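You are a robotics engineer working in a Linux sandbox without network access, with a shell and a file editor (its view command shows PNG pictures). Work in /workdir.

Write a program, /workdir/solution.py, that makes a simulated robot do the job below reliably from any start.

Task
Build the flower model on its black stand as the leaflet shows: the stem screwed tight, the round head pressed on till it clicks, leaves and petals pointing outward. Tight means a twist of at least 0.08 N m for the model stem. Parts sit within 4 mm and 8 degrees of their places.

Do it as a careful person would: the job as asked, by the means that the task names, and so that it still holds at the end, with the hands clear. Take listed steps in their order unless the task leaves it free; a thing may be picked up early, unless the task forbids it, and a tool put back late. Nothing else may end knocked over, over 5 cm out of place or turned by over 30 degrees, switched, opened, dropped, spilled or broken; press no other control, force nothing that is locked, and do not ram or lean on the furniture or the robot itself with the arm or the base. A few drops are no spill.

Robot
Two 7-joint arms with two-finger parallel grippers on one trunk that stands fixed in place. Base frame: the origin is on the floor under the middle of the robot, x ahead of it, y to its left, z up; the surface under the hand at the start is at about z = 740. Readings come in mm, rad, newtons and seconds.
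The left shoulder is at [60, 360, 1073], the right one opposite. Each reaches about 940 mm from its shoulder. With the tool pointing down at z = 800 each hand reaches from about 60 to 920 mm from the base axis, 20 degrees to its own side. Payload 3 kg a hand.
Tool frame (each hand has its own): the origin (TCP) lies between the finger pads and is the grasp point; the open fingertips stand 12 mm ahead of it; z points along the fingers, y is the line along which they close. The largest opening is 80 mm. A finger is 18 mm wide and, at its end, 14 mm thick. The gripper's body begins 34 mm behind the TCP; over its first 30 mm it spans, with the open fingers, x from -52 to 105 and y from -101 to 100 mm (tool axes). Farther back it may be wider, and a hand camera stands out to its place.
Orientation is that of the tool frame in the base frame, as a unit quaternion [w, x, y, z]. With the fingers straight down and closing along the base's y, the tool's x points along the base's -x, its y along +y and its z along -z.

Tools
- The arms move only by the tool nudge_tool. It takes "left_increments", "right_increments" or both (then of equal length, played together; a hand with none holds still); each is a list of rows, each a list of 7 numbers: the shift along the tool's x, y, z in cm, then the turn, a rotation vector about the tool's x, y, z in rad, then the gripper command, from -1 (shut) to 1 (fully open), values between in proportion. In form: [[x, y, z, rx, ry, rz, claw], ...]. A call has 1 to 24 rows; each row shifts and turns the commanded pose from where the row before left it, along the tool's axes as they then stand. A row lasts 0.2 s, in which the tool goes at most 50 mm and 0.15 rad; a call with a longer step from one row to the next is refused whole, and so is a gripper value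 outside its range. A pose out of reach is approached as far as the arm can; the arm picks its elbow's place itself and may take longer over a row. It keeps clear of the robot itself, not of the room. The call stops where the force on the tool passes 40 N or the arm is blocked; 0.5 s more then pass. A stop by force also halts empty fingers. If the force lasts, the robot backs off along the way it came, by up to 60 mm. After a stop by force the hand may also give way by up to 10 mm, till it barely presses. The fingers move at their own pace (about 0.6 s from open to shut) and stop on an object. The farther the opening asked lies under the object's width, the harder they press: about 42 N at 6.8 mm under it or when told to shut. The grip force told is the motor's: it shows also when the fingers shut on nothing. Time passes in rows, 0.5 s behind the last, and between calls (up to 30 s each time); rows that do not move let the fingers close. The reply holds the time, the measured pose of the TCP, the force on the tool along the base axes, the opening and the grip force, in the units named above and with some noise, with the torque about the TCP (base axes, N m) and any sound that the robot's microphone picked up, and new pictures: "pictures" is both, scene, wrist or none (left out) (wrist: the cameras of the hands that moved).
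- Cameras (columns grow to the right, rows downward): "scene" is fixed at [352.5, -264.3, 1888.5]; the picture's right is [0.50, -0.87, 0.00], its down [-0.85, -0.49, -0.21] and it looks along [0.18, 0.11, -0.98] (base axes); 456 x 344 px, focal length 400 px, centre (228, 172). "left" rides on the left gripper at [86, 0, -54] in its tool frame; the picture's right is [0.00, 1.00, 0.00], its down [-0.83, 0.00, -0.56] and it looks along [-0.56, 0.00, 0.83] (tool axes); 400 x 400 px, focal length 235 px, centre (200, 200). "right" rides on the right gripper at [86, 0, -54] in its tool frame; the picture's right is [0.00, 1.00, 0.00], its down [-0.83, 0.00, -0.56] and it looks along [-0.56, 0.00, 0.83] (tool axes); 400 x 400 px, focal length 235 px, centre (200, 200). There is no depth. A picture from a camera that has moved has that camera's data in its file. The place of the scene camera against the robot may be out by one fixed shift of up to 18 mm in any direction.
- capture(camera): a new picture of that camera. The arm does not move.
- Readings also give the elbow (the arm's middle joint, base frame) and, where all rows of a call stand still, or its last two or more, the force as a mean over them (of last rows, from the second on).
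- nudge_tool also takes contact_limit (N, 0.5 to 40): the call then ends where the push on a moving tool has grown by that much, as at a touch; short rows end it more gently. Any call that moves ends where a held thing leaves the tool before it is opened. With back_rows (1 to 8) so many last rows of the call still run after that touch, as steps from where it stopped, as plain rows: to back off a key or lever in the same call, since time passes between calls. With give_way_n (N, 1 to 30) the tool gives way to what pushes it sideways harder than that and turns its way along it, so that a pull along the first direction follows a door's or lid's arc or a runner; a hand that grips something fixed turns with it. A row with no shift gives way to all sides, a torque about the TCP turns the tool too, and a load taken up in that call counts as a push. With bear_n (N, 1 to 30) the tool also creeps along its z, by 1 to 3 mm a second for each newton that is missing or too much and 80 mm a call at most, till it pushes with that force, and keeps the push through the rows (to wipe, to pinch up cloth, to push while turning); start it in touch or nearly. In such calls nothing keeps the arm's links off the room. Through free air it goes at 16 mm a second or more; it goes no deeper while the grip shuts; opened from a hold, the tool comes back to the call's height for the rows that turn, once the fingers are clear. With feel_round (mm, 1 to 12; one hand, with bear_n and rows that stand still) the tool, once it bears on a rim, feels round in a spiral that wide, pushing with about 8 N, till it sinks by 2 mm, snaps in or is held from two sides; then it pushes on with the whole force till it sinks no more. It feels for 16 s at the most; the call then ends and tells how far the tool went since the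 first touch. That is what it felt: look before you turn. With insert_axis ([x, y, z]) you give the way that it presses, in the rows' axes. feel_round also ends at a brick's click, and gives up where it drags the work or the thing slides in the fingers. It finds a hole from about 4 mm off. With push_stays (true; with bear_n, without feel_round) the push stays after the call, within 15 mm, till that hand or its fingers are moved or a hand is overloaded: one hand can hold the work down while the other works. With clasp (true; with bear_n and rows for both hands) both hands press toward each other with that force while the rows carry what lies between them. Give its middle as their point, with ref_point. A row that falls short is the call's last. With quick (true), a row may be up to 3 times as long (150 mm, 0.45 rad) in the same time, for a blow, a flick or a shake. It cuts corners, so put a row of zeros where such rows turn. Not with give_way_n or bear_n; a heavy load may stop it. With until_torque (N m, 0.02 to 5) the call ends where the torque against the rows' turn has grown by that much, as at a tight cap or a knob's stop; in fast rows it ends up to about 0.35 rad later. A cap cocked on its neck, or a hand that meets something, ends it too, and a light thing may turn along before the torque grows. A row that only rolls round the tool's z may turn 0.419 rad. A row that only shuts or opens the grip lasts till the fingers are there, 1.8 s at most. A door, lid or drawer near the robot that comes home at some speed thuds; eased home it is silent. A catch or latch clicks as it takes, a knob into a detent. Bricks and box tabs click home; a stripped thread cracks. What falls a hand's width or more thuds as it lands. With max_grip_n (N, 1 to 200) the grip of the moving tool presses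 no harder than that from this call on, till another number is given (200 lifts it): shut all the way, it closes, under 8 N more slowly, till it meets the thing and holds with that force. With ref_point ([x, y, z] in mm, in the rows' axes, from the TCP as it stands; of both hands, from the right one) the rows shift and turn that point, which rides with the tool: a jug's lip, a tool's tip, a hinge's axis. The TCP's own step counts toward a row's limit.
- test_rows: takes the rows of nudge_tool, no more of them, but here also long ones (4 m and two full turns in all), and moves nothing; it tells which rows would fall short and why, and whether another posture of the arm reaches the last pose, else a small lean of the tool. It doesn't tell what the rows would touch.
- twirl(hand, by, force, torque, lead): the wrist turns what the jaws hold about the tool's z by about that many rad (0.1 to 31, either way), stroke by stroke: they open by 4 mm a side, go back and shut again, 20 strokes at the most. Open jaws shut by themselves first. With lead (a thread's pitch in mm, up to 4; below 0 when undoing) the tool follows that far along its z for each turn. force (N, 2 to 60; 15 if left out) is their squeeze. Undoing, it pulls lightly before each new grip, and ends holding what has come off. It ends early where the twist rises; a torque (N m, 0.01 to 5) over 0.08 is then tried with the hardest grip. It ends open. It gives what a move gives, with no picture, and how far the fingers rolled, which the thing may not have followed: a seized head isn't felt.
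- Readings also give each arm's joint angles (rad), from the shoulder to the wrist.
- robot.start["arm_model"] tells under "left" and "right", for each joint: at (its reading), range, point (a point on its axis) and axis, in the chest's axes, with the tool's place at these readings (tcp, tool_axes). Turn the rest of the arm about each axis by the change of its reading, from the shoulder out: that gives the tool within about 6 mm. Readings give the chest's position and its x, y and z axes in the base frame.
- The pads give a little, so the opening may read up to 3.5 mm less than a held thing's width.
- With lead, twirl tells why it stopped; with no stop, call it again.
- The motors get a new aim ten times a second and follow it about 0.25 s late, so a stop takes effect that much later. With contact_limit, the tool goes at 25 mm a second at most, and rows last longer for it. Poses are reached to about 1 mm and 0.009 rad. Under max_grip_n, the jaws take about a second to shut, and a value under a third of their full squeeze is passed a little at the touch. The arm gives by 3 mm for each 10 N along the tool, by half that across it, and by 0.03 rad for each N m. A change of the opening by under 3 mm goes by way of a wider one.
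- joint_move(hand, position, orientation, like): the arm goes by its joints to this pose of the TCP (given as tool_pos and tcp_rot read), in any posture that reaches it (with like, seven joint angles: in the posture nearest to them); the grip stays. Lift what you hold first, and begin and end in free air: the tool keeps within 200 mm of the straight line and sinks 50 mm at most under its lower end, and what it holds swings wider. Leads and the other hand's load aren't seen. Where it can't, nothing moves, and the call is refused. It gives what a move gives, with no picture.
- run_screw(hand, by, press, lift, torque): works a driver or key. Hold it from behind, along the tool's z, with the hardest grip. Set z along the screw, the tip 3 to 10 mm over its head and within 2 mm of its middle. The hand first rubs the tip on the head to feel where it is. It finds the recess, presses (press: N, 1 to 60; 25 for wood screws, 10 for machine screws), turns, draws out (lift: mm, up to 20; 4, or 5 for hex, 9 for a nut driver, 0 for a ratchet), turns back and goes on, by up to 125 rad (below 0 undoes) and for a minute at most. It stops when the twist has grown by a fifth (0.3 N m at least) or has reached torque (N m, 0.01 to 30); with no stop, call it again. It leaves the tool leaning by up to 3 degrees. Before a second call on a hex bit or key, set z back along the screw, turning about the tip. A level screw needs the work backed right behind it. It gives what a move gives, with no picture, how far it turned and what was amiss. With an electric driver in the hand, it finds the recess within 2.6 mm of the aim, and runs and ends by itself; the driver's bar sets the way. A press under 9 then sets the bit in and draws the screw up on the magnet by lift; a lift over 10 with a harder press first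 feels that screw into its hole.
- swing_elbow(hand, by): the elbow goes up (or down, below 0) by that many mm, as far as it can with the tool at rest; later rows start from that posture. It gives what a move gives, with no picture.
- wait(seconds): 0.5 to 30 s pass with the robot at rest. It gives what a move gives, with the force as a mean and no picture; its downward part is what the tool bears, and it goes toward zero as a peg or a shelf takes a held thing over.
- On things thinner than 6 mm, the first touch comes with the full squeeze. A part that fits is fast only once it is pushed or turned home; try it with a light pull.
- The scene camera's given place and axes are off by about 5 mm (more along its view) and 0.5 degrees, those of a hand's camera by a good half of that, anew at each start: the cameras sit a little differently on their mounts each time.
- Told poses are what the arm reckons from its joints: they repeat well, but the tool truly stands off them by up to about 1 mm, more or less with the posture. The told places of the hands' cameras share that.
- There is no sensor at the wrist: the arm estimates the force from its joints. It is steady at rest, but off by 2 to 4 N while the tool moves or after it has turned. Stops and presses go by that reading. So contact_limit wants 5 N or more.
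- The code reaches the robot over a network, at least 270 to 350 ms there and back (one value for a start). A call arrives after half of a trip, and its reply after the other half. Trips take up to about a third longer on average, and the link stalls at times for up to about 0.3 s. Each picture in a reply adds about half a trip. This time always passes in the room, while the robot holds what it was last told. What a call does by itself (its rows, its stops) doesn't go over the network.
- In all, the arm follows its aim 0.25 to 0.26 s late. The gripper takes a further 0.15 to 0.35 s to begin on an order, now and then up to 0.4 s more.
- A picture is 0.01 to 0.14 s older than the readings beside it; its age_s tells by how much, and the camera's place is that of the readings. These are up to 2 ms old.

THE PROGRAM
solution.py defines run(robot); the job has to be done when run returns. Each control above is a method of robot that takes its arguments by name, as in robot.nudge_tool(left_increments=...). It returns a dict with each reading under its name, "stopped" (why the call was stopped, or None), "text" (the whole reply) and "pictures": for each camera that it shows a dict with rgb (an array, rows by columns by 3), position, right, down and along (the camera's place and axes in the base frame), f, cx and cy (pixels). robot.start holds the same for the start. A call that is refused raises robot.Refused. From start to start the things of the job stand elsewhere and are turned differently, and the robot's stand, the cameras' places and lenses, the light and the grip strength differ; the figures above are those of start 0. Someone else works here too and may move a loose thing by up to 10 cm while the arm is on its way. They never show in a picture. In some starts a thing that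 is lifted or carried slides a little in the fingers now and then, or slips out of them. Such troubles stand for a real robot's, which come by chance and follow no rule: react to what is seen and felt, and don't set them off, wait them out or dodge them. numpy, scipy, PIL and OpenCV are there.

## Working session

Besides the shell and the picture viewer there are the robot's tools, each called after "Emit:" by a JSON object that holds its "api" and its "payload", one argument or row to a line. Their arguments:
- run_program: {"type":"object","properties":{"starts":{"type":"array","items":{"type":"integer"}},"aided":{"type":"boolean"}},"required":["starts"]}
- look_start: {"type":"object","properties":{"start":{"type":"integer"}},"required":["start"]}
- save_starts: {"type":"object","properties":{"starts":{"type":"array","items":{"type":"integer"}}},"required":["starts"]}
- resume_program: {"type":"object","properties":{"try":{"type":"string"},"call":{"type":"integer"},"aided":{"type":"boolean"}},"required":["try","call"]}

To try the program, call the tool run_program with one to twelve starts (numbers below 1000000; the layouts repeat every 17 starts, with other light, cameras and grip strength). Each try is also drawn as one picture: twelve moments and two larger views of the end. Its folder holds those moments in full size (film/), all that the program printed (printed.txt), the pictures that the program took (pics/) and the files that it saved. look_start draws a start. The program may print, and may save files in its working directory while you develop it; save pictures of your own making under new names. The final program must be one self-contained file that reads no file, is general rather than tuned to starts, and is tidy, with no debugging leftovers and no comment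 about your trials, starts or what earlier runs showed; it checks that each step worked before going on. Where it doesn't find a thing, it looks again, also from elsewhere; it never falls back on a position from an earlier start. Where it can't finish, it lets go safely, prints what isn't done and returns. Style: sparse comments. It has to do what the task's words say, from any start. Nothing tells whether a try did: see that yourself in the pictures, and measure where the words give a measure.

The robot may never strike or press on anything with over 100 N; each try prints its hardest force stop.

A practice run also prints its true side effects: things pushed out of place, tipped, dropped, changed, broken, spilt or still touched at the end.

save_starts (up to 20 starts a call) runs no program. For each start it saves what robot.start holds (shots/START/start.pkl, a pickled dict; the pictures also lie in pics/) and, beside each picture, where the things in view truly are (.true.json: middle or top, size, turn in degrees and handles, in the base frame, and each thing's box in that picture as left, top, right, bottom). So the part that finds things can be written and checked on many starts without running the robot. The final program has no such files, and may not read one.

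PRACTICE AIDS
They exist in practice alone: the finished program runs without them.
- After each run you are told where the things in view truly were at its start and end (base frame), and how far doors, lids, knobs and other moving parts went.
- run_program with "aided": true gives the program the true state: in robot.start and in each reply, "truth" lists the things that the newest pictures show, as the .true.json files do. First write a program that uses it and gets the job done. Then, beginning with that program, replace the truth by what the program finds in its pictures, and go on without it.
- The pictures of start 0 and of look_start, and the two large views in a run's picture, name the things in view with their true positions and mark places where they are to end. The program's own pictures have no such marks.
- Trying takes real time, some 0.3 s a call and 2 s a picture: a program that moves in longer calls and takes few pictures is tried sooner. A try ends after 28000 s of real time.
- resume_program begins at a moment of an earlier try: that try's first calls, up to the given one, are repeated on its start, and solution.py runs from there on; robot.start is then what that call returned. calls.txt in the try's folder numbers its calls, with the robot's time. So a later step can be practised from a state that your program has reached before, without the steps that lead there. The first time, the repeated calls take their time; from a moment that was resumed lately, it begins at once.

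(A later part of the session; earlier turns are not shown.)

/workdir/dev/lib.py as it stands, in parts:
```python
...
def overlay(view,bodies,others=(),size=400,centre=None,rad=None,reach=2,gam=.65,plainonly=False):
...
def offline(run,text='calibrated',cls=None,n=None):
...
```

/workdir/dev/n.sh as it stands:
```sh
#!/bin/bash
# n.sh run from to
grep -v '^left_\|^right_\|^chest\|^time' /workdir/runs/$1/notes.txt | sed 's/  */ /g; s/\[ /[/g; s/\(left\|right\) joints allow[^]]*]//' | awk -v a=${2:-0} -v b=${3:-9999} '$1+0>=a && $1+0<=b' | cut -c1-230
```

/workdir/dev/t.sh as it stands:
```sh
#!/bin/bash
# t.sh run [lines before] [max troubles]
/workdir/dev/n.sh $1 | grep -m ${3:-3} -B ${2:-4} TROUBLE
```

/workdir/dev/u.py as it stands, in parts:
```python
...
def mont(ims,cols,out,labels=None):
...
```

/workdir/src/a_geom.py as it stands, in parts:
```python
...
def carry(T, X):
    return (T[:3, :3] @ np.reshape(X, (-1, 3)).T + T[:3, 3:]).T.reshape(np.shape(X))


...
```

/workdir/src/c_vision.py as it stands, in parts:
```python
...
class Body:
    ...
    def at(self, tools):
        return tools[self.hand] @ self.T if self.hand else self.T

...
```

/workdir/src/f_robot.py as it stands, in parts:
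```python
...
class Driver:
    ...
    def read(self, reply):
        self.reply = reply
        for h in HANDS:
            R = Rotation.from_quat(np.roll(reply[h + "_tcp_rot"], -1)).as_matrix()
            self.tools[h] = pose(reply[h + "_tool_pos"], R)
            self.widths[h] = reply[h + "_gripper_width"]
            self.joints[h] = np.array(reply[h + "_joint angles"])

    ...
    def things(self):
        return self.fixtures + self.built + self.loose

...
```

```bash
cd /workdir && cat src/h_survey.py; cat dev/lib.py dev/v.py dev/c.py dev/h.py
```

```text
# ---------------------------------------------------------------- looking round

CORE = ("stand", "stem", "head")
PLAY = {"stand": (0.3, 0.05), "stem": (0.2, 0.1), "head": (0.3, [0.2, 0.2, 0.7]), "sepal": (0.3, 1), "pod": (0.3, 0.5)}
GRIP_PLAY = [1.2, 0.5, 1.2], [0.7, 2.5, 1.5]


def misfit(part):
    """How far a fitted part is from its seat, in mm and rad."""
    T = inv(part.base.T @ part.seat) @ part.T
    mark = part.mesh.middle * (part.kind in ROUND)
    return norm(carry(T, mark) - mark), norm(rotvec(T)) if part.kind in BLADED else tilt_of(T)


class Surveyor(Driver):
    """Finds the things on the table and how the cameras sit on the hands."""

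    sweeps = 0

    def look(self, hand, T):
        """A view from a tool pose; none if the arm cannot get there."""
        room = self.room()
        found = self.arms[hand].follow([T], room)
        if found and found[1] < 2.5 and room.hand_gap(T, 80) > 25:
            with suppress(Trouble):
                self.go(hand, found[0][0])
                return [self.view(hand)]
        return []

    def sweep(self):
        """Views of the whole table, each time from other places."""
        views, (ahead, aside, rise) = [], ((0, 0, 0), (-50, -30, 30), (50, -60, 50))[self.sweeps % 3]
        self.sweeps += 1
        for hand, inner, outer in (("left", 30, 280), ("right", -210, -480)):
            for x, y, dip in ((420, inner, 74), (600, inner, 64), (510, (inner + outer) / 2, 70),
                              (600, outer, 64), (420, outer, 74)):
                views += self.look(hand, sight((x + ahead, y + aside, TABLE + 330 + rise), 0, dip * DEG))
        return views

    def circle(self, hand, middle, headings, dip, far):
        """Views of a point from several sides."""
        views = []
        for heading in np.multiply(headings, DEG):
            along = (rz(heading) @ ry(dip * DEG))[:3, 0]
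            views += self.look(hand, sight(middle - far * along, heading, dip * DEG))
        self.park(hand)
        return views

    def missing(self):
        return KIT - Counter(body.kind for body in [*self.built, *self.loose, *self.held.values()])

    def search(self, views):
        """Adds the missing parts that the views show: first the plain cases, then those that lean or show poorly."""
        for poses, least in ((rests, 0.7), (leanings, 0.55)):
            if self.missing():
                self.loose += find_parts(views, self.things(), self.missing(), poses, least)

    def survey(self):
        """Finds everything afresh and calibrates the cameras on it."""
        views = [self.view(hand) for hand in HANDS] + self.sweep()
        for hand in HANDS:
            self.lenses[hand].balance([v for v in views if v.hand == hand])
        self.fixtures = find_leaflet(views)
        self.built = find_slabs(views, ["stand"], self.fixtures)
        if not self.built or not self.fixtures and self.sweeps < 3:
            self.built = []
            raise Trouble("the stand or the leaflet was not found")
        self.wall = find_wall(views)
        self.fixtures += find_slabs(views, ["board", "rack"], self.fixtures)
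        slabs = {b: FLAT for b in self.things() if b.kind in SLABS}
        fit(slabs, views, self.things(), (6, 4, 3), 0.3, self.lenses.values())
        self.search(views)
        note(self, "first")
        for hand in HANDS:
            handy = np.array([500, self.arms[hand].shoulder[1] / 2 - 80, TABLE])
            nearest = min((b.middle() for b in self.built + self.loose), key=lambda X: norm(X - handy))
            views += self.circle(hand, (handy + nearest) / 2, (-135, -75, 75, 135), 56, 240)
        free = slabs | {part: spread(4, 5) for part in self.loose}
        fit(free, views, self.things(), (6, 4, 2), 0.3, self.lenses.values())
        note(self, "calibrated", [b.kind for b in self.loose] if len(self.loose) != 17 else "")

    def place_model(self, T):
        change = T @ inv(self.built[0].T)
        for body in self.built:
            body.T = change @ body.T

    def gauge(self, views, wobble, doubtful=()):
        """Fits the model, and a part in hand, to the views; False if the model is not where it was."""
        stand = self.built[0]
        self.place_model(pose((*stand.T[:2, 3], TABLE)) @ rz(yaw_of(stand.T)))
        before = [body.T for body in self.built]
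        free = {b: spread(3, 4) if b in doubtful else spread(*PLAY.get(b.kind, (0.3, 2))) for b in self.built}
        free |= {part: spread(*GRIP_PLAY, inv(part.T)) / 2 for part in self.held.values() if len(views) == 2}
        fit(free, views, self.things(), (8, 5, 3, 2), wobble, joined=self.built)
        if sum((body.match - 0.55) * body.seen for body in self.built) > 0:
            return True
        for body, T in zip(self.built, before):
            body.T = T
        return False

    def find_model(self, views):
        """Looks for a stand that has been moved."""
        for stand in find_slabs(views, ["stand"], self.fixtures):
            self.place_model(min(stand.T, stand.T @ rz(np.pi), key=lambda T: apart(T, self.built[0].T)[1]))

    def seated(self, part, views, mm, degrees):
        found, shown = sum(coloured(part, view, self.built + view.hands()) for view in views)
        length, angle = misfit(part)
        note(self, "seated", part.kind, found, shown, part.match, length, angle / DEG)
        return found > 0.3 * shown - 0.05 and (part.match > 0.4 or part.seen < 30) and length < mm and angle < degrees * DEG

    def inspect(self):
        """Looks the model over from several sides and writes off the parts that are not in their seats."""
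        middle = self.built[0].T[:3, 3] + UP * max(body.T[2, 3] - TABLE for body in self.built) * 0.8
        views = [self.view(hand) for hand in HANDS]
        for hand, side in zip(HANDS, (-1, 1)):
            views += self.circle(hand, middle, (15 * side, 65 * side, 115 * side), 42, 290)
        dropped_in = [body for body in self.built if body.kind not in CORE]
        if not self.gauge(views, 1.5, dropped_in):
            self.find_model(views)
            if not self.gauge(views, 1.5, dropped_in):
                raise Trouble("the stand was not found again")
        for part in self.built[1:]:
            if part.base not in self.built or not self.seated(part, views, 4.5, 10):
                self.built.remove(part)
                self.loose += [part] if part.match > 0.6 else []
        return views

    def resurvey(self):
        """Checks the model and finds the loose parts afresh."""
        views = self.inspect() + self.sweep()
        for body in [b for b in self.fixtures if b.kind in SLABS]:
            fit({body: FLAT}, views, self.things(), (4, 2))
        if any(b.kind in SLABS and b.match < 0.35 for b in self.fixtures):
            self.fixtures = [b for b in self.fixtures if b.kind not in SLABS]
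            self.fixtures += find_slabs(views, ["board", "rack"], self.fixtures)
        for part in self.loose:
            fit({part: spread(2, 3)}, [v for v in views if v.inside(v.project(part.middle()))], self.things(), (4, 2))
        self.loose = [part for part in self.loose if part.match > 0.7]
        self.search(views)
        note(self, "resurvey", [(b.kind, *b.middle().round().tolist(), round(tilt_of(b.T) / DEG), round(float(b.match), 2)) for b in self.loose[-3:]])


import sys; sys.path.insert(0,'/workdir/dev')
from u import *
for f in sorted('src/'+x for x in os.listdir('/workdir/src') if x.endswith('.py')):
    exec(compile(open('/workdir/'+f).read(),f,'exec'))
def tools_of(r):
    return {h:pose(r[h+'_tool_pos'],Rotation.from_quat(np.roll(r[h+'_tcp_rot'],-1)).as_matrix()) for h in HANDS},{h:r[h+'_gripper_width'] for h in HANDS}
def overlay(view,bodies,others=(),size=400,centre=None,rad=None,reach=2,gam=.65,plainonly=False):
    b=bodies[0]; c=carry(b.at(view.tools),b.mesh.middle) if centre is None else centre
    Xc=carry(inv(view.camera()),c); uv=view.pixels(Xc); k=size/2/((rad or b.mesh.radius*1.05)*view.f/Xc[2])
    M=np.array([[-k,0,size/2+k*uv[0]],[0,-k,size/2+k*uv[1]]])
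    im=cv2.warpAffine((255*(view.raw/255.)**gam).astype(np.uint8),M,(size,size),flags=cv2.INTER_CUBIC)
    if plainonly: return im
    D={x:Drawn(x,view) for x in list(bodies)+[o for o in others if o not in bodies]+view.hands()}
    for x in bodies:
        e,t,p,n,col=D[x].outline(view,[d for y,d in D.items() if y is not x],2.0)
        if not len(e): continue
        off,pl=find_edges(view.rgb(),p,n,col,reach)
        for q,o,w in zip(p@M[:,:2].T+M[:,2],off,pl):
            cv2.circle(im,tuple((q*16).astype(int).tolist()),16,(0,0,255) if w<.3 else (0,255,255) if abs(o)<.5 else (255,255,0) if abs(o)<1 else (255,0,0),-1,cv2.LINE_AA,4)
    return im
def balance0(raws):
    X=np.log(np.vstack([r[10:260:4,::4].reshape(-1,3) for r in raws])+1.0)
    c=X[:,[0,2]]-X[:,1:2]
    ok=(norm(c)<0.35)&(X[:,1]>np.percentile(X[:,1],35))
    return np.float32(130/np.exp(np.median(X[ok],0)))
def logviews(run):
    L=pickle.load(open(f'/workdir/runs/{run}/log.pkl','rb')); lens={h:Lens() for h in HANDS+('scene',)}; V=[]
    for i,(n,k,r) in enumerate(L):
        if isinstance(r,str): continue
        if 'left_tool_pos' in r: tw=tools_of(r)
        for c,p in (r.get('pictures') or {}).items():
            if c in HANDS: v=View(p,lens[c],*tw,c); v.i=i; V.append(v)
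    for h in HANDS: lens[h].gain=balance0([v.raw for v in V if v.hand==h][:6])
    return L,V,lens
NAMES={'model stand':'stand','model leaf':'leaf','sepal ring':'sepal','seed pod':'pod','model petal':'petal','model stamen':'stamen','model stigma':'stigma','model stem':'stem','flower head':'head'}
def desc(b): return '%s(%.0f,%.0f,%.0f y%.0f t%.0f m%.2f/%d)'%(b.kind,*b.middle(),yaw_of(b.T)/DEG,tilt_of(b.T)/DEG,b.match,len(b.tally))
def drawall(v,B,k=1.0):
    im=cv2.resize(np.clip(v.rgb()*1.3,0,255).astype(np.uint8),None,fx=k,fy=k,interpolation=cv2.INTER_CUBIC)
    H=[Drawn(b,v) for b in v.hands()]
    for b in B:
        for q in Drawn(b,v).outline(v,H,3)[2]: cv2.circle(im,tuple((((q+.5)*k-.5)*16).astype(int).tolist()),10,(0,255,255),-1,cv2.LINE_AA,4)
    return im[::-1,::-1]
def errs(B,truth):
    o=[]
    for t in truth:
        k=NAMES.get(t['name']); c=[b for b in B if b.kind==k]
        if c: b=min(c,key=lambda b:norm(b.middle()-t['centre'])); o.append('%s %.0f %.0f %.0f'%(k,*(b.middle()-t['centre'])))
    return ' | '.join(o)
exec(open('/workdir/dev/rec.py').read())
class NoRobot:
    class Refused(Exception): pass
    def __init__(s,start): s.start=start; s.log=[0]; s.states=[]
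def offline(run,text='calibrated',cls=None,n=None):
    L=pickle.load(open(f'/workdir/runs/{run}/log.pkl','rb')); S=pickle.load(open(f'/workdir/runs/{run}/states.pkl','rb'))
    m,_,st=[s for s in S if s[0]<=n][-1] if n else [s for s in S if s[1].startswith(text)][0]
    d=(cls or Surveyor)(NoRobot(L[0][2])); restore(d,st); d.V={}; d.L=L
    for i,(nm,k,r) in enumerate(L):
        if isinstance(r,str): continue
        if 'left_tool_pos' in r:
            tw=tools_of(r)
            if i<=m: d.read(r)
        for c,p in (r.get('pictures') or {}).items():
            if c in HANDS: d.V[i if i else -HANDS.index(c)]=View(p,d.lenses[c],*tw,c)
    return d
# v.py run call...  : views at these calls with the bodies as last noted
import sys; sys.path.insert(0,'/workdir/dev')
from lib import *
run=sys.argv[1]; ims=[]; lab=[]; plain='-p' in sys.argv; k=1.0
args=[a for a in sys.argv[2:] if a!='-p']
d=offline(run,n=99999); S=pickle.load(open(f'/workdir/runs/{run}/states.pkl','rb'))
ns=[n for a in args for n in d.V if int(a.split(':')[0])<=n<=int(a.split(':')[-1])]
k=2.0 if len(ns)<=2 else 1.33 if len(ns)<=3 else 1.0
for n in ns:
    restore(d,([s for s in S if s[0]>=n] or S[-1:])[0][2])
    ims.append(drawall(d.V[n],[] if plain else d.built+d.loose+list(d.held.values()),k)); lab.append('%d %s'%(n,d.V[n].hand))
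mont(ims,min(4,len(ims)),'/workdir/tmp/a.png',lab)
# c.py run from to : calls with pose and force
import sys; sys.path.insert(0,'/workdir/dev')
from lib import *
L=pickle.load(open(f'/workdir/runs/{sys.argv[1]}/log.pkl','rb'))
for a in sys.argv[2:]:
  for i in range(int(a.split(':')[0]),min(len(L),int(a.split(':')[-1])+1)):
    n,k,r=L[i]
    if n in('capture','start'): continue
    if isinstance(r,str): print(i,n,'REFUSED',r); continue
    h=k.get('hand') or ('left' if 'left_increments' in k else 'right'); rows=np.array(k.get(h+'_increments',[[0]*7]))
    print(i,n[:5],h[0],rows[:,:3].sum(0)*10,'c%.0f'%(rows[-1,6]*40+40),{x:y for x,y in k.items() if not isinstance(y,(list,str))},r[h+'_tool_pos'],'F',r[h+'_ft_force'],'M',r[h+'_moment'][2],'w',r[h+'_gripper_width'],r.get('heard',''),(r['stopped'] or '')[-200:][:90])
# h.py run:call ... : the held part in the two views ending at call, as noted and as by the grip
exec(open('/workdir/dev/lib.py').read())
ims=[];lab=[]
for a in sys.argv[1:]:
    run,n=a.split(':'); n=int(n); d=offline(run,cls=Builder,n=n); p=list(d.held.values())[0]
    for T in (p.T,inv(p.grip.T)):
        p.T=T
        for i in (n-1,n):
            v=d.V[i]; v.held=[p]; c=carry(p.at(v.tools),[0,0,5 if p.kind in BLADED else 25])
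            ims.append(overlay(v,[p],d.things(),size=330,centre=c,rad=45)); lab.append(f'{run[-2:]}:{i}')
mont(ims,4,'tmp/a.png',lab)
```

```bash
cd /workdir && export OMP_NUM_THREADS=1 OPENBLAS_NUM_THREADS=1 && cat > tmp/x.py <<'E'
exec(open('/workdir/dev/lib.py').read())
ims=[];lab=[]
for n in (56,60,320):
    d=offline('014_start114',cls=Builder,n=n); p=list(d.held.values())[0]
    g0=offline('014_start114',cls=Builder,n=53 if n<100 else 314); T0=list(g0.held.values())[0].T
    for T in (p.T,T0):
        p.T=T
        for i in (n-1,n):
            v=d.V[i]; v.held=[p]; c=carry(p.at(v.tools),[35,0,10])
            ims.append(overlay(v,[p],d.things(),size=360,centre=c,rad=75)); lab.append(f'{i}')
mont(ims,4,'tmp/a.png',lab)
E
python tmp/x.py
```

```text
(no output)
```

View /workdir/tmp/a.png

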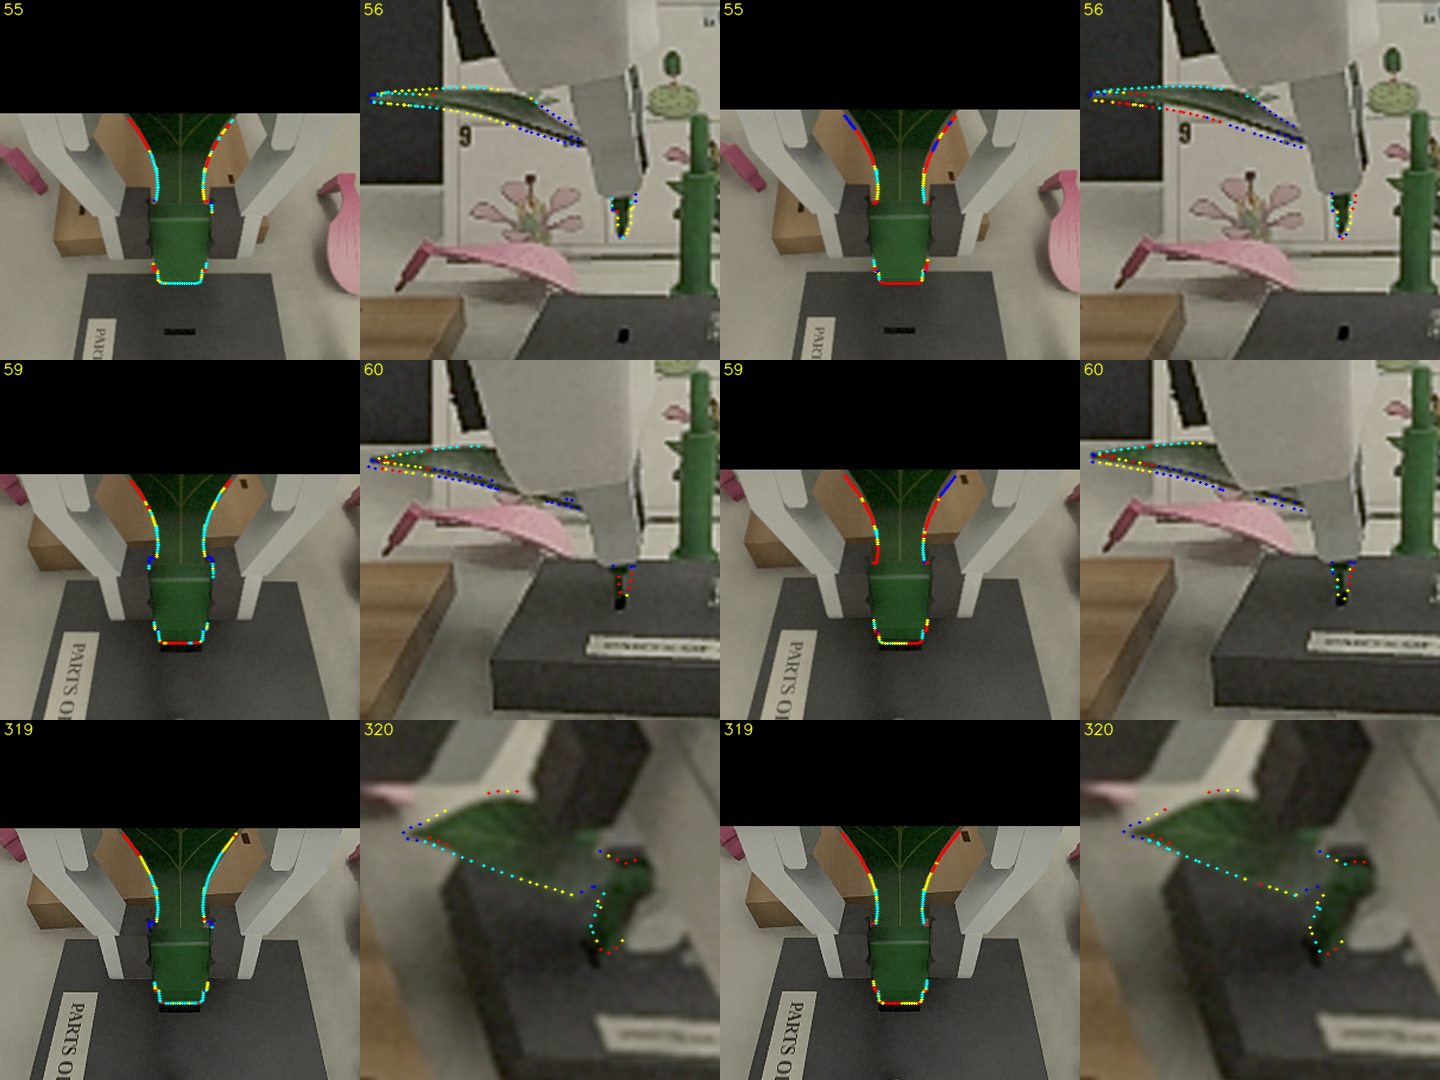

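```bash
cd /workdir && grep -n "^ENTRY" src/*.py; cat > tmp/x.py <<'E'
import glob,re,collections,numpy as np
H=collections.defaultdict(list); SL=[]
for f in sorted(glob.glob('/workdir/runs/01[234]_*/notes.txt')):
    kind=None
    for l in open(f):
        m=re.match(r'(\d+) \d+s PLAN (\w+)',l)
        if m: kind=m[2]
        m=re.match(r'(\d+) \d+s pressed (-?[\d.]+)\s*$',l)
        if m: H[kind].append(float(m[2]))
        if '014' in f and 'SLID' in l: SL.append((f[-18:-10],kind,prev.strip()))
        prev=l
for k,v in H.items():
    v=np.sort(v); print(k,len(v),np.percentile(v,[0,5,25,50,75,95]).round(1),v[v>1.5].round(1))
for s in SL: print(*s)
E
python tmp/x.py
```

```text
src/g_plan.py:9:ENTRY = {"leaf": 12, "stem": 13, "sepal": 30, "head": 13, "pod": 24, "petal": 12, "stamen": 11, "stigma": 11}
leaf 73 [-1.2 -0.4  0.   0.4  0.8  2.7] [1.6 2.  2.2 2.4 2.4 2.5 2.6 2.7 2.7 2.9 3.  3.1]
stem 31 [3.3 3.8 4.2 4.4 4.7 5. ] [3.3 3.7 3.8 4.1 4.1 4.1 4.1 4.2 4.2 4.3 4.3 4.3 4.3 4.3 4.4 4.4 4.5 4.5
 4.5 4.6 4.6 4.6 4.6 4.7 4.8 4.8 4.8 4.9 5.  5.  5. ]
sepal 30 [0.1 0.5 0.9 1.1 1.3 1.6] [1.6 2. ]
head 30 [-1.7 -1.6 -1.3 -1.  -0.7 -0.4] []
pod 30 [-0.6 -0.4 -0.2  0.1  0.4  0.8] []
petal 146 [-1.1 -0.5 -0.1  0.3  0.6  7.6] [ 1.7  1.7  9.5  9.7 10.3 10.5 10.6 10.7 10.8 11. ]
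stamen 141 [-0.3  0.1  0.5  0.8  1.1  1.6] [ 1.5  1.6  1.6  1.6  1.7  1.7  1.9  2.2  6.6 10.2 10.6]
stigma 28 [-1.8 -0.8  0.1  0.4  0.7  1.1] [10.1]
start105 petal 426 846s in hand 0.89 236 [-5.67  0.23  5.54 -0.43 23.24 -0.58]
start106 leaf 144 280s in hand 0.73 244 [ 0.58  0.34 -2.93  0.07  1.46 -2.78]
start106 petal 484 951s in hand 0.81 176 [-0.32  0.07 -1.05 -0.04  9.45 -0.27]
start107 stigma 642 1198s in hand 0.95 41 [-2.49 -0.17  0.98  0.15  0.05 -0.09]
start114 leaf 60 132s in hand 0.67 224 [ 0.89  0.16 -3.25 -0.11  2.72 -0.35]
start114 leaf 293 522s in hand 0.90 131 [-2.47 -0.01  3.05  0.06 -2.65 -0.11]
start114 stem 384 678s in hand 0.88 209 [-0.36  0.24  2.68 -0.17 -0.39  0.1 ]
start117 leaf 56 132s in hand 0.70 290 [-0.35  0.04  4.79 -0.07  0.56  0.08]
```

```bash
cd /workdir && for r in 105 113; do echo == $r; dev/t.sh 014_start$r 6 3; done; echo; dev/n.sh 014_start114 650 660; export OMP_NUM_THREADS=1 OPENBLAS_NUM_THREADS=1; python dev/c.py 014_start114 653:659
```

```text
== 105
163 388s in hand 0.92 380 [0.5 -0.27 -0.68 0.05 0.56 2.21]
163 388s measure [[217, 224, 130, 151], [443, 443, 228, 259], [64, 69, 65, 68]] grip [0.18 -0.3 -0.43 0.04 0.55 2.21]
169 395s seated sepal 1.84 1.90 0.94 0.37 0.30
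169 395s PLAN head [('right', 0.1, 0), ('right', 0.0, 0)] 
172 403s look 1.00 1.00 358 359 [-0.11 0.81 -1.1 0.24 0.47 -0.01]
174 406s look 0.17 0.97 0 367 [0.01 0.01 -0.03 0.01 0.02 0.01]
174 406s TROUBLE the head is not where it was
--
422 839s watch 0.92 0.49
426 846s slid 0.22 0.63 [0.15 0.17 1.46 -0.79 16.8 -0.68]
426 846s in hand 0.89 236 [-5.67 0.23 5.54 -0.43 23.24 -0.58]
426 846s SLID
426 846s measure [[124, 125, 85, 105], [34, 35, 172, 172], [36, 38], [196, 202, 51, 69]] grip [-0.28 -0.01 0.4 0.01 -0.21 0. ]
426 846s off [-3.91 0.05 54.55 0.38 22.83 0.68] gap -0.27
426 846s TROUBLE the petal has shifted in the fingers
== 113
270 580s slid 0.89 0.89 [-0.11 0.05 0.14 -0.04 0.88 -0.01]
270 580s in hand 0.89 122 [-0.11 0.05 0.11 -0.02 0.61 0. ]
270 580s measure [[94, 106, 15, 19], [253, 253, 195, 206], [38, 47], [313, 317, 112, 132]] grip [0.22 0.06 0.02 -0.03 0.88 0.03]
276 587s seated pod 1.59 1.76 0.85 1.17 1.75
276 587s PLAN petal [('left', 1.3, 7), ('left', 0.9, 30)] 
279 606s look 0.97 1.00 152 197 [-1.46 8.85 -1.2 13.95 2.82 -2.08]
279 606s TROUBLE the petal is not where it was
--
480 964s look 0.97 0.98 212 218 [-0.03 0.08 0.02 0.08 -0.12 0.06]
488 980s watch 0.93 0.45
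492 984s slid 0.91 0.93 [-0.78 0.25 -1.42 0.2 3.42 -0.03]
492 984s in hand 0.91 258 [-0.85 0.25 -1.09 0.22 2.94 0.01]
492 984s measure [[117, 118, 112, 142], [57, 57, 233, 237], [44, 46], [132, 206, 60, 82]] grip [-0.25 0.28 -1.55 0.24 2.65 0.04]
492 984s off [-1.5 0.95 59.27 -0.18 2.68 0.09] gap -2.17
492 984s TROUBLE the petal has shifted in the fingers

653 1230s laid 0.97
653 1230s PLAN petal [('right', 1.0, 37), ('right', 0.4, 0)] 
654 REFUSED joint_move it found no way there; nothing moved
656 REFUSED joint_move it found no way there; nothing moved
658 REFUSED joint_move it found no way there; nothing moved
658 1240s TROUBLE the right arm cannot get there: it found no way there; nothing moved
654 joint_move REFUSED it found no way there; nothing moved
655 joint r [0 0 0] c40 {} [370.7, 87.0, 995.7] F [0.7, 3.2, -0.8] M -0.23 w 79.9  
656 joint_move REFUSED it found no way there; nothing moved
657 joint r [0 0 0] c40 {} [354.0, 173.0, 950.6] F [0.5, 4.3, 0.6] M -0.35 w 79.9  
658 joint_move REFUSED it found no way there; nothing moved
659 wait r [0 0 0] c40 {'seconds': 1} [354.1, 173.0, 950.9] F [0.5, 4.5, 0.9] M -0.38 w 79.9  
```

```bash
cd /workdir && cat src/f_robot.py src/g_plan.py
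```

```text
# ---------------------------------------------------------------- driving the robot

class Trouble(Exception):
    """A step did not work; it may be tried again."""


class Driver:
    """Keeps the readings and what is known of the room, and moves the arms through it."""

    def __init__(self, robot):
        self.robot = robot
        self.arms = {h: Arm(h, robot.start) for h in HANDS}
        self.lenses = {h: Lens() for h in HANDS}
        self.tools, self.widths, self.joints = {}, {}, {}
        self.read(robot.start)
        self.aims, self.openings = dict(self.tools), dict(self.widths)
        self.fixtures, self.loose, self.built, self.held, self.tried = [], [], [], {}, []
        self.wall = self.arms["left"].shoulder[1] + 145

    def read(self, reply):
        self.reply = reply
        for h in HANDS:
            R = Rotation.from_quat(np.roll(reply[h + "_tcp_rot"], -1)).as_matrix()
            self.tools[h] = pose(reply[h + "_tool_pos"], R)
            self.widths[h] = reply[h + "_gripper_width"]
            self.joints[h] = np.array(reply[h + "_joint angles"])

    def call(self, control, **arguments):
        self.read(getattr(self.robot, control)(**arguments))
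        return not self.reply["stopped"]

    def view(self, hand):
        picture = self.robot.capture(camera=hand)["pictures"][hand]
        return View(picture, self.lenses[hand], self.tools, self.widths, hand, self.held.values())

    def line(self, hand, T, step=30.0, rest=0, **options):
        """Moves the tool straight to T; False if it was stopped or fell short."""
        start = self.aims[hand]
        length, angle = apart(start, T)
        n = max(int(np.ceil(max(length / step, angle / 0.12))), 1)
        marks = [blend(start, T, i / n) for i in range(n + 1)] + [T] * rest
        claw = float(np.clip(self.openings[hand] / 40 - 1, -1, 1))
        rows = [np.round(untwist(inv(a) @ b) / [10, 10, 10, 1, 1, 1], 6).tolist() + [claw]
                for a, b in zip(marks, marks[1:])]
        arrived = all(self.call("nudge_tool", **{hand + "_increments": rows[i:i + 24]}, **options)
                      for i in range(0, len(rows), 24)) and within(T, self.tools[hand], 4, 2)
        self.aims[hand] = T if arrived else self.tools[hand]
        return arrived

    def move(self, hand, T, **options):
        """Moves the tool straight to T; a touch counts only if it is felt again."""
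        for _ in range(2):
            if self.line(hand, T, **options):
                return
            if "as much as was asked" not in (self.reply["stopped"] or ""):
                break
        raise Trouble(f"the {hand} hand did not arrive: {self.reply['stopped'] or 'out of reach'}")

    def jaws(self, hand, opening, force=200):
        self.openings[hand] = opening
        self.line(hand, self.aims[hand], max_grip_n=force)

    def press(self, hand, force, **options):
        """Bears straight down; the arm gives, so its aim ends below the tool."""
        self.line(hand, self.aims[hand], rest=7, bear_n=force, insert_axis=(-self.tools[hand][2, :3]).tolist(), **options)
        self.aims[hand] = shift(z=-0.4 * force) @ self.tools[hand]

    def swing(self, hand, q, splits=2):
        """Moves an arm by its joints, in shorter stages if the whole move is refused."""
        T = self.arms[hand].forward(q)[0]
        quaternion = np.roll(Rotation.from_matrix(T[:3, :3]).as_quat(), 1)
        try:
            arrived = self.call("joint_move", hand=hand, position=T[:3, 3].tolist(),
                                orientation=quaternion.tolist(), like=q.tolist())
        except self.robot.Refused as refusal:
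            if not splits:
                raise Trouble(f"the {hand} arm cannot get there: {refusal}")
            self.swing(hand, (self.joints[hand] + q) / 2, splits - 1)
            return self.swing(hand, q, splits - 1)
        self.aims[hand] = T if within(T, self.tools[hand], 4, 2) else self.tools[hand]
        if not arrived:
            raise Trouble(f"the {hand} arm was stopped: {self.reply['stopped']}")

    def things(self):
        return self.fixtures + self.built + self.loose

    def room(self):
        return Room(self.things(), self.wall)

    def limb(self, hand, q=None):
        return *self.arms[hand].forward(self.joints[hand] if q is None else q), self.widths[hand]

    def gap(self, hand, q, room):
        """How far an arm in a posture, with what it holds, is from the room and the other arm."""
        tool, balls, width = limb = self.limb(hand, q)
        gaps = [room.hand_gap(tool, width), room.link_gap(balls), arm_gap(limb, self.limb(OTHER[hand])) - 15]
        if hand in self.held:
            gaps.append(room.body_gap(self.held[hand].mesh, tool @ self.held[hand].T))
        return min(gaps)

    def home(self, hand, height=330):
        arm = self.arms[hand]
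        return arm.follow([pose((340, arm.shoulder[1] - 40, TABLE + height)) @ DOWN], Room([], self.wall))[0][0]

    def route(self, hand, goal):
        """The shortest clear chain of postures to a goal; empty if there is none."""
        arm, room, ends = self.arms[hand], self.room(), (tuple(self.joints[hand]), tuple(goal))
        gap = lru_cache(None)(lambda q: self.gap(hand, np.array(q), room))
        tool = lru_cache(None)(lambda q: arm.forward(np.array(q))[0])
        if gap(ends[1]) < 0:
            return []

        def span(a, b):
            return apart(tool(a), tool(b))[0] + 120 * abs(np.subtract(a, b)).max()

        @lru_cache(None)
        def clear(a, b, margin):
            middle = tuple(np.add(a, b) / 2)
            if gap(middle) < min(margin, *[gap(end) - 2 + margin * span(middle, end) / 200 for end in ends]):
                return False
            return span(a, b) < max(1.5 * gap(middle), 8) or clear(a, middle, margin) and clear(middle, b, margin)

        def exits(q):
            T, chains = tool(q), [[q]]
            for steps in ([(0, 0, 70)], [(-20, 0, 150)], [(-90, 0, 90)], [(-100, 0, 230)], [(0, 0, 270)],
                          [-90 * T[:3, 2]], [-90 * T[:3, 2], 170 * UP - 130 * T[:3, 2]]):
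                found = arm.follow([pose(step) @ T for step in steps], room, q)
                chains += [[q, *map(tuple, found[0])]] if found else []
            return chains

        def length(way):
            # a blade may swing down in the fingers, so it is carried well over what stands about
            low = sum(max(TABLE + 210 - min(tool(a)[2, 3], tool(b)[2, 3]), 0) * norm((tool(a) - tool(b))[:2, 3])
                      for a, b in zip(way, way[1:]) if hand in self.held and self.held[hand].kind in BLADED)
            return norm(np.diff(way, axis=0)).sum() + 0.4 * len(way) + low / 1e4

        ways = [a + via + b[::-1] for a, b, via in product(*map(exits, ends), ([], [tuple(self.home(hand))]))]
        ways.sort(key=length)
        return next((way[1:] for margin in (22, 8) for way in ways
                     if all(clear(a, b, margin) for a, b in zip(way, way[1:]))), [])

    def travel(self, hand, goal):
        """Takes an arm to a posture; False if there is no clear way."""
        if within(self.limb(hand, goal)[0], self.tools[hand], 3, 1.5) and norm(goal - self.joints[hand]) < 0.5:
            return True
        way = self.route(hand, goal)
        for q in way:
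            self.swing(hand, np.array(q))
        return bool(way)

    def park(self, hand, height=330):
        return self.travel(hand, self.home(hand, height))

    def go(self, hand, goal):
        """Takes an arm to a posture; the other arm makes way if it must."""
        asides = [(hand, 600), (OTHER[hand], 600), (OTHER[hand], 330), (hand, 330), (OTHER[hand], 330)]
        while not self.travel(hand, goal):
            if not asides:
                raise Trouble(f"the {hand} arm finds no clear way")
            self.park(*asides.pop())


# ---------------------------------------------------------------- choosing grips

Grip = namedtuple("Grip", "T width cost final")
Stop = namedtuple("Stop", "cost hand grip T place opening what q path", defaults=[None] * 8)
NO_STOP = Stop(np.inf)
NO_PLAN = np.inf, None
COST = FIRST

ENTRY = {"leaf": 12, "stem": 13, "sepal": 30, "head": 13, "pod": 24, "petal": 12, "stamen": 11, "stigma": 11}
HOVER = 60
MAX_LEAN = 62 * DEG


@lru_cache(None)
def grips(kind):
    """Tool poses in a part's frame; a final grip serves for fitting the part."""
    flips, across, behind = (0, 180), (60, 75, 90, 105, 120), range(-200, -89, 20)
    families = {  # x and z on the part, how far ahead of the TCP, width, leans, turns, cost, final
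        "leaf": [(0, 19, 3.5, 20, range(-50, 31, 10), flips, 0, True),
                 (0, 24, 3.5, 20, range(-60, 31, 10), flips, 1, True),
                 (0, 17, 3.5, 20, range(-130, -69, 20), flips, 2, False),
                 (0, -6, 6, 18, behind, flips, 2, False)],
        "petal": [(0, 20, 3.5, 14, range(-40, 31, 10), flips, 0, True),
                  (0, 24, 3.5, 14, range(-60, 31, 10), flips, 0.5, True),
                  (0, 26, 3.5, 14, range(-15, 11, 5), flips, 1.2, True),
                  (0, 28, 3.5, 14, range(-20, 11, 5), flips, 3, True),
                  (0, 17, 3.5, 14, range(-130, -69, 20), flips, 2, False),
                  (0, -6, 6, 12, behind, flips, 2, False)],
        "stem": [(0, 74, 3.5, 18, [0], [0], 0, True),
                 (0, 66, 5.5, 18, (45, 57, 90), flips, 0, False),
                 (0, 48, 4.5, 18, (57, 75, 95, 115, 135), flips, 0.5, False),
                 (0, 30, 3.5, 18, (*across, 135), flips, 0.5, False),
                 (0, 7, 3.5, 27.6, (95, 125), flips, 2, False)],
        "sepal": [(0, 17.3, 3.5, 26, [0], range(0, 72, 18), 0, True),
                  (0, 18.5, 3.5, 26, (-15, 15), flips, 1.5, True),
                  (0, 19.5, 3.5, 26, (-45, -30, 30, 45), flips, 2, True),
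                  (38, 5, 8, 21.5, (155, 180, 205), flips, 3, False)],
        "head": [(0, 12, 3.5, 13.8, [0], range(0, 72, 18), 0, True),
                 (0, 15, 3.5, 13.8, (-40, -20, 20, 40), flips, 1.5, True),
                 (14, -7.5, 11.5, 74.6, [90], flips, 3, False),
                 (22.5, -7.5, 3.5, 74.6, [180], flips, 3, False)],
        "pod": [(0, 20, 3.5, 26.8, (0, 20, 40, 55), flips, 0, True),
                (0, 29, 3.5, 26.8, [0], [0], 2, True),
                (0, 9, 3.5, 26.8, (90, 120, 150, 180), flips, 2, False)],
        "stamen": [(0, 58, 3.5, 12, (0, 20, 35, 50), flips, 0, True),
                   (0, 57, 7.5, 12, (50, 70, 90), flips, 2, False),
                   (0, 24, 8, 5.2, (45, *across, 135), flips, 2, False)],
        "stigma": [(0, 45, 3.5, 17.8, (0, 20), flips, 0, True),
                   (0, 45, 8.5, 17.8, [58], flips, 2, True),
                   (0, 45, 5, 17.8, [86], flips, 1, False),
                   (0, 17, 7, 6.8, (*across, 86, 135), flips, 1, False)],
    }
    found = []
    for x, z, ahead, width, leans, turns, cost, final in families[kind]:
        for lean, turn in grid(leans, turns) * DEG:
            sine, cosine = abs(np.sin(lean)), abs(np.cos(lean))
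            # across a lying part, the fingers' corners reach equally far past its axis at any lean
            back = 12 - (12 - ahead - 9 * cosine) / sine if kind in ROUND and not final and sine > 0.6 else ahead
            T = shift(x, 0, z) @ ry(lean) @ rz(turn) @ DOWN @ shift(z=-back)
            X = carry(inv(T), SHAPES[kind].cloud(2)[0])
            if palm_gap(X) > 2 and finger_gap(X, width) > -0.5 - 1.5 * (x > 0):
                found.append(Grip(T, width, cost + final * (lean ** 2 + (kind in BLADED and T[0, 0] > 0)), final))
    return sorted(found, key=lambda grip: grip.cost)


@lru_cache(None)
def spins(kind):
    """The turns about its axis that leave a part looking the same."""
    return [rz(a * DEG) for a in range(0, 360, 18 if kind in ROUND else 360 if kind in BLADED else 72)]


def levelled(part):
    """A round part's pose, turned about its axis till its y is level."""
    return part.T @ rz(np.arctan2(part.T[2, 1], part.T[2, 0])) if part.kind in ROUND else part.T


def skews(part):
    """Yaws and rolls by which the hand may be off its grip: a lying part turns as the fingers close."""
    if tilt_of(part.T) < 12 * DEG:
        return [(0, 0)]
    yaw = 0.5 if part.kind in ROUND else 0.25
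    return [(0, 0), (-yaw, 0), (yaw, 0)] + [(0, -0.2), (0, 0.2)] * (part.kind not in ROUND)


def lean_of(tool):
    return np.pi - tilt_of(tool)


def tightness(gap):
    return np.inf if gap < 0.7 else 2.5 / min(gap, 8) - 2.5 / 8


class Planner:
    """Finds where to take one of the parts and where to fit it, with a hand-over or a set-down if need be."""

    def __init__(self, driver, parts, bodies=None, slack=7, patience=()):
        self.driver, self.arms, self.parts, self.kind = driver, driver.arms, parts, parts[0].kind
        self.mesh, self.slack, self.patience = parts[0].mesh, slack, dict(zip(map(id, parts), patience))
        self.bodies = [body for body in bodies or driver.things() if [body] != parts]
        self.room_without = lru_cache(None)(lambda part: Room([b for b in self.bodies if b is not part], driver.wall))
        self.room = self.room_without(None)
        if parts[0].hand:
            self.grips = grips(self.kind) + [parts[0].grip]
            self.takes = [Stop(0, parts[0].hand, parts[0].grip, driver.tools[parts[0].hand])]
        else:
            self.grips = grips(self.kind)
            places = [(part, levelled(part), *skew) for part in parts for skew in skews(part)]
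            self.takes = self.stops(self.grips, places, self.taking)

    def failures(self, hand, T):
        return sum(stop.hand == hand and within(stop.T, T, 12, 25) for stop in self.driver.tried)

    def stops(self, among, places, price):
        """The best stop for each hand and grip, unless it costs far more than another."""
        found = [NO_STOP]
        for grip, hand in product(among, HANDS):
            found.append(self.best(hand, grip, places, price, min(map(COST, found)) + self.slack))
        return [stop for stop in found if stop.hand]

    def best(self, hand, grip, places, price, limit=np.inf):
        """The cheapest stop over the part's spins and the places (what, pose, the hand's yaw and roll off the grip)."""
        options = []
        for what, place, yaw, roll in places:
            askew = pose(place[:3, 3]) @ rz(yaw) @ pose(-place[:3, 3]) @ place
            opening = min(grip.width + 10 + 25 * abs(yaw), 80)
            for S in spins(self.kind):
                T = pose((place @ S @ grip.T)[:3, 3], askew @ S @ grip.T @ rx(roll))
                if lean_of(T) < MAX_LEAN:
                    cost = grip.cost / 2 + lean_of(T) ** 2 + 3.5 * bool(yaw or roll) + 1.5 * self.failures(hand, T)
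                    options.append(Stop(cost + self.patience.get(id(what), 0), hand, grip, T, place @ S, opening, what))
        return self.cheapest(options, price, limit)

    def cheapest(self, options, price, limit=np.inf):
        """Adds the costs of the arm's postures and of the gaps along the path; price gives that gap and path."""
        best = Stop(limit)
        for stop in sorted(options, key=COST):
            arm = self.arms[stop.hand]
            if stop.cost >= best.cost - 0.02:
                break
            if stop.cost + arm.postures(stop.T, self.room.wall)[1].min(initial=np.inf) < best.cost:
                gap, path = price(stop)
                if found := stop.cost + tightness(gap) < best.cost and arm.follow(path, self.room):
                    cost = stop.cost + tightness(gap) + found[1]
                    best = min(best, stop._replace(cost=cost, q=found[0][0], path=path), key=COST)
        return best

    def reaching(self, stop):
        """The least gap for the open fingers on their way to a part, or away from it."""
        room, T = self.room_without(stop.what), stop.T
        gap = room.hand_gap(T, stop.opening)
        if gap > 0:
            X = carry(inv(T) @ stop.place, self.mesh.cloud(3)[0])
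            gap = min(gap, *[2 * finger_gap(X + d * UP, stop.opening) for d in (0, 12, 24, 36)])
        if gap > 0:
            gap = min(gap, *[room.hand_gap(T @ shift(z=-d), w) for d, w in ((22, stop.opening), (45, 80), (HOVER, 80))])
        return gap

    def taking(self, stop):
        """The least gap and the path for taking a part out into free air: straight up, or aside first."""
        room, T, reach = self.room_without(stop.what), stop.T, self.reaching(stop)
        held, best = T @ inv(stop.grip.T), (-1, None)
        ways = [(22 * UP, up * UP) for up in (50, 90)]
        ways += [(16 * UP, 16 * UP + side) for side in (-80 * T[:3, 2], *circle(70, 0, 6))]
        for first, last in ways if reach > 0.7 else []:
            end = pose(last)
            gap = min(reach, room.body_gap(self.mesh, end @ held) - 10, room.hand_gap(end @ T, stop.grip.width) - 5)
            for step in np.linspace(first, last, int(norm(last - first) / 9) + 1, endpoint=False):
                if gap > best[0]:
                    gap = min(gap, 2 * room.body_gap(self.mesh, pose(step) @ held),
                              room.hand_gap(pose(step) @ T, stop.grip.width))
            best = max(best, (gap, [T @ shift(z=-HOVER), T, pose(first) @ T, end @ T]), key=FIRST)
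            if gap >= min(reach, 5):
                break
        return best

    def laying(self, stop):
        gaps = [self.reaching(stop)]
        for up in (25, 50, 75, 100) if gaps[0] > 0 else []:
            gaps += [self.room.hand_gap(shift(z=up) @ stop.T, stop.grip.width),
                     self.room.body_gap(self.mesh, shift(z=up) @ stop.place)]
        return min(gaps), [shift(z=100) @ stop.T, stop.T, stop.T @ shift(z=-HOVER)]

    def fitting(self, stop):
        path = [shift(z=ENTRY[self.kind] + 45) @ stop.T, stop.T, stop.T @ shift(z=-45)]
        return min(self.room.hand_gap(T, stop.grip.width + 7) for T in path + [shift(z=20) @ stop.T]), path

    def passing(self, giver, given, taken):
        """The cost and both hands' stops for passing the part in mid air."""
        taker, best, part = OTHER[giver], NO_PLAN, self.mesh.cloud(3)[0]
        for S in [np.eye(4)] + [rz(np.pi)] * (self.kind in ROUND):
            A, B = given.T, S @ taken.T
            if (A[:3, 2] @ B[:3, 2] > 0.35 or hands_gap(inv(A) @ B, given.width, taken.width) < 3
                    or any(finger_gap(carry(inv(g.T @ shift(z=-d)), part), g.width + 10) < 2
                           for g in (given, taken) for d in (15, 30))):
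                continue
            y = unit(A[:3, 2] - B[:3, 2]) * (1 if giver == "right" else -1)
            z = -unit(A[:3, 2] + B[:3, 2] + 1e-3 * A[:3, 0])
            for x, side, height, yaw, pitch in grid([420, 540], [0, -200, 120], [150, 240, 340], [0, -0.6, 0.6], [0, -0.6]):
                H = shift(x, side, TABLE + height) @ rz(yaw) @ ry(pitch) @ pose(R=np.array([np.cross(y, z), y, z]))
                cost = height / 150 + lean_of(H @ A) ** 2 + 1.5 * self.failures(giver, H @ A)
                stops, limbs = [], []
                for hand, grip, T in ((giver, given, H @ A), (taker, taken, H @ B)):
                    found = cost < best[0] and self.arms[hand].follow([T, T @ shift(z=-HOVER)], self.room)
                    if not found:
                        break
                    cost += found[1]
                    stops.append(Stop(found[1], hand, grip, T, H, grip.width + 10, q=found[0][hand == taker]))
                    limbs.append(self.arms[hand].forward(found[0][0]))
                if len(stops) == 2 and cost < best[0]:
                    gaps = [min(self.room.hand_gap(T, 40), self.room.link_gap(balls)) for T, balls in limbs]
                    links = (cdist(limbs[0][1], limbs[1][1]) - Arm.BALLS - Arm.BALLS[:, None]).min()
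                    if min(*gaps, links, self.room.body_gap(self.mesh, H)) > 30:
                        best = cost, stops
        return best

    def clear_spots(self):
        """Bare places on the table: between the arms, on the left and on the right."""
        spots = grid(np.arange(380, 700, 15), np.arange(-560, 340, 15), [TABLE])
        margin = cKDTree(self.room.X[:, :2]).query(spots[:, :2])[0] - self.mesh.radius
        worth = np.where(margin > 8, np.minimum(margin, 70), -1e3)
        return [spots[np.argmax(worth - 0.25 * norm(spots[:, :2] - (500, y)))] for y in (0, 250, -380)]

    def setting_down(self, puts=()):
        """The best way to lay the part where one of the puts can take it up, or else between the arms."""
        best, spots, stands = NO_PLAN, self.clear_spots(), self.kind in ("stem", "sepal", "head", "pod")
        for rest in rests(self.kind)[not stands:]:
            def suited(stops):
                leans = [min(lean_of(rest @ S @ s.grip.T) for S in spins(self.kind)) for s in stops]
                ranked = sorted([(s.cost + 3 * lean ** 2, s) for s, lean in zip(stops, leans) if lean < MAX_LEAN], key=COST)
                return [s for hand in HANDS for s in [s for _, s in ranked if s.hand == hand][:3]]

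            def visit(stop, place):
                there = self.best(stop.hand, stop.grip, [(None, place, 0, 0)], self.laying)
                return stop.cost + there.cost, [stop, there]

            before, after = suited(self.takes), suited(puts)
            for rank, yaw in grid(range(3), range(0, 360, 360 if rest[2, 2] > 0.999 else 60)):
                place = pose(spots[rank]) @ rz(yaw * DEG) @ rest
                onward = min([visit(stop, place)[0] for stop in after if before] + [40 + 3 * rank + 3 * tilt_of(rest)])
                if onward < best[0]:
                    cost, stops = min([NO_PLAN] + [visit(stop, place) for stop in before], key=COST)
                    best = min(best, (cost + onward, stops), key=COST)
        return best

    def dragging(self):
        """A stop that slides the part, pressed under the shut fingertips, to where it can be gripped."""
        part, rolls = self.parts[0], self.kind in ROUND and tilt_of(self.parts[0].T) > 1
        X, along = carry(part.T, self.mesh.cloud(2)[0]), rz(np.arctan2(part.T[1, 2], part.T[0, 2]))
        top = X[np.argmax(X[:, 2] - 0.6 * norm((X - X.mean(0))[:, :2]))]
        tools = [pose(top) @ along @ rz(turn) @ DOWN @ ry(lean) @ shift(9 * np.sign(lean), 0, -12)
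                 for turn, lean in grid(range(0, 360, 45), (0, -25, 25, -50, 50)) * DEG]
        options = [Stop(3 * lean_of(T) + 1.5 * self.failures(hand, T), hand, None, T, part.T, 0, part)
                   for T, hand in product(tools, HANDS)]

        def free(step):
            return self.room.body_gap(self.mesh, pose(step + 8 * UP) @ part.T)

        for far, turn in grid([50, 80, 120, 170, 240], range(0, 360, 180 if rolls else 30)):
            steps = np.linspace(0, far * (along @ rz(turn * DEG))[:3, 0], far // 8)
            moved = Body(self.kind, pose(steps[-2]) @ part.T)

            def sliding(stop):
                path = [stop.T @ shift(z=-HOVER), *[pose(step) @ stop.T for step in steps]]
                path.append(path[-1] @ shift(z=-HOVER))
                return min(self.room.hand_gap(shift(z=2) @ T, 0) for T in path), path[:2] + path[-2:]

            if (min(map(free, steps)) >= min(free(steps[0]), 2) - 1 and free(steps[-1]) >= free(steps[0]) - 1
                    and Planner(self.driver, [moved], self.bodies, 0).takes):
                if (stop := self.cheapest(options, sliding)).hand:
                    return [stop]
        return None

    def puts(self, base, seat):
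        return self.stops([g for g in self.grips if g.final], [((base, seat), base.T @ seat, 0, 0)], self.fitting)

    def plan(self, base, seat):
        """The stops that bring a part to its seat, or at least to a better place; None if there are none."""
        puts = self.puts(base, seat)
        pairs = sorted([(a.cost + b.cost, [a, b]) for a in self.takes for b in puts], key=COST)
        best = next((pair for pair in pairs for a, b in [pair[1]] if a.hand == b.hand and a.grip is b.grip), NO_PLAN)
        if pairs and pairs[0][0] + 4 < best[0]:
            cost, stops = self.setting_down(puts)
            best = min(best, (cost + 3, stops), key=COST)
        for cost, (a, b) in pairs:
            if a.hand != b.hand and cost + 7 < best[0]:
                extra, stops = self.passing(a.hand, a.grip, b.grip)
                if cost + extra + 4 < best[0]:
                    best = cost + extra + 4, [a, *stops, b]
        return best[1]
```

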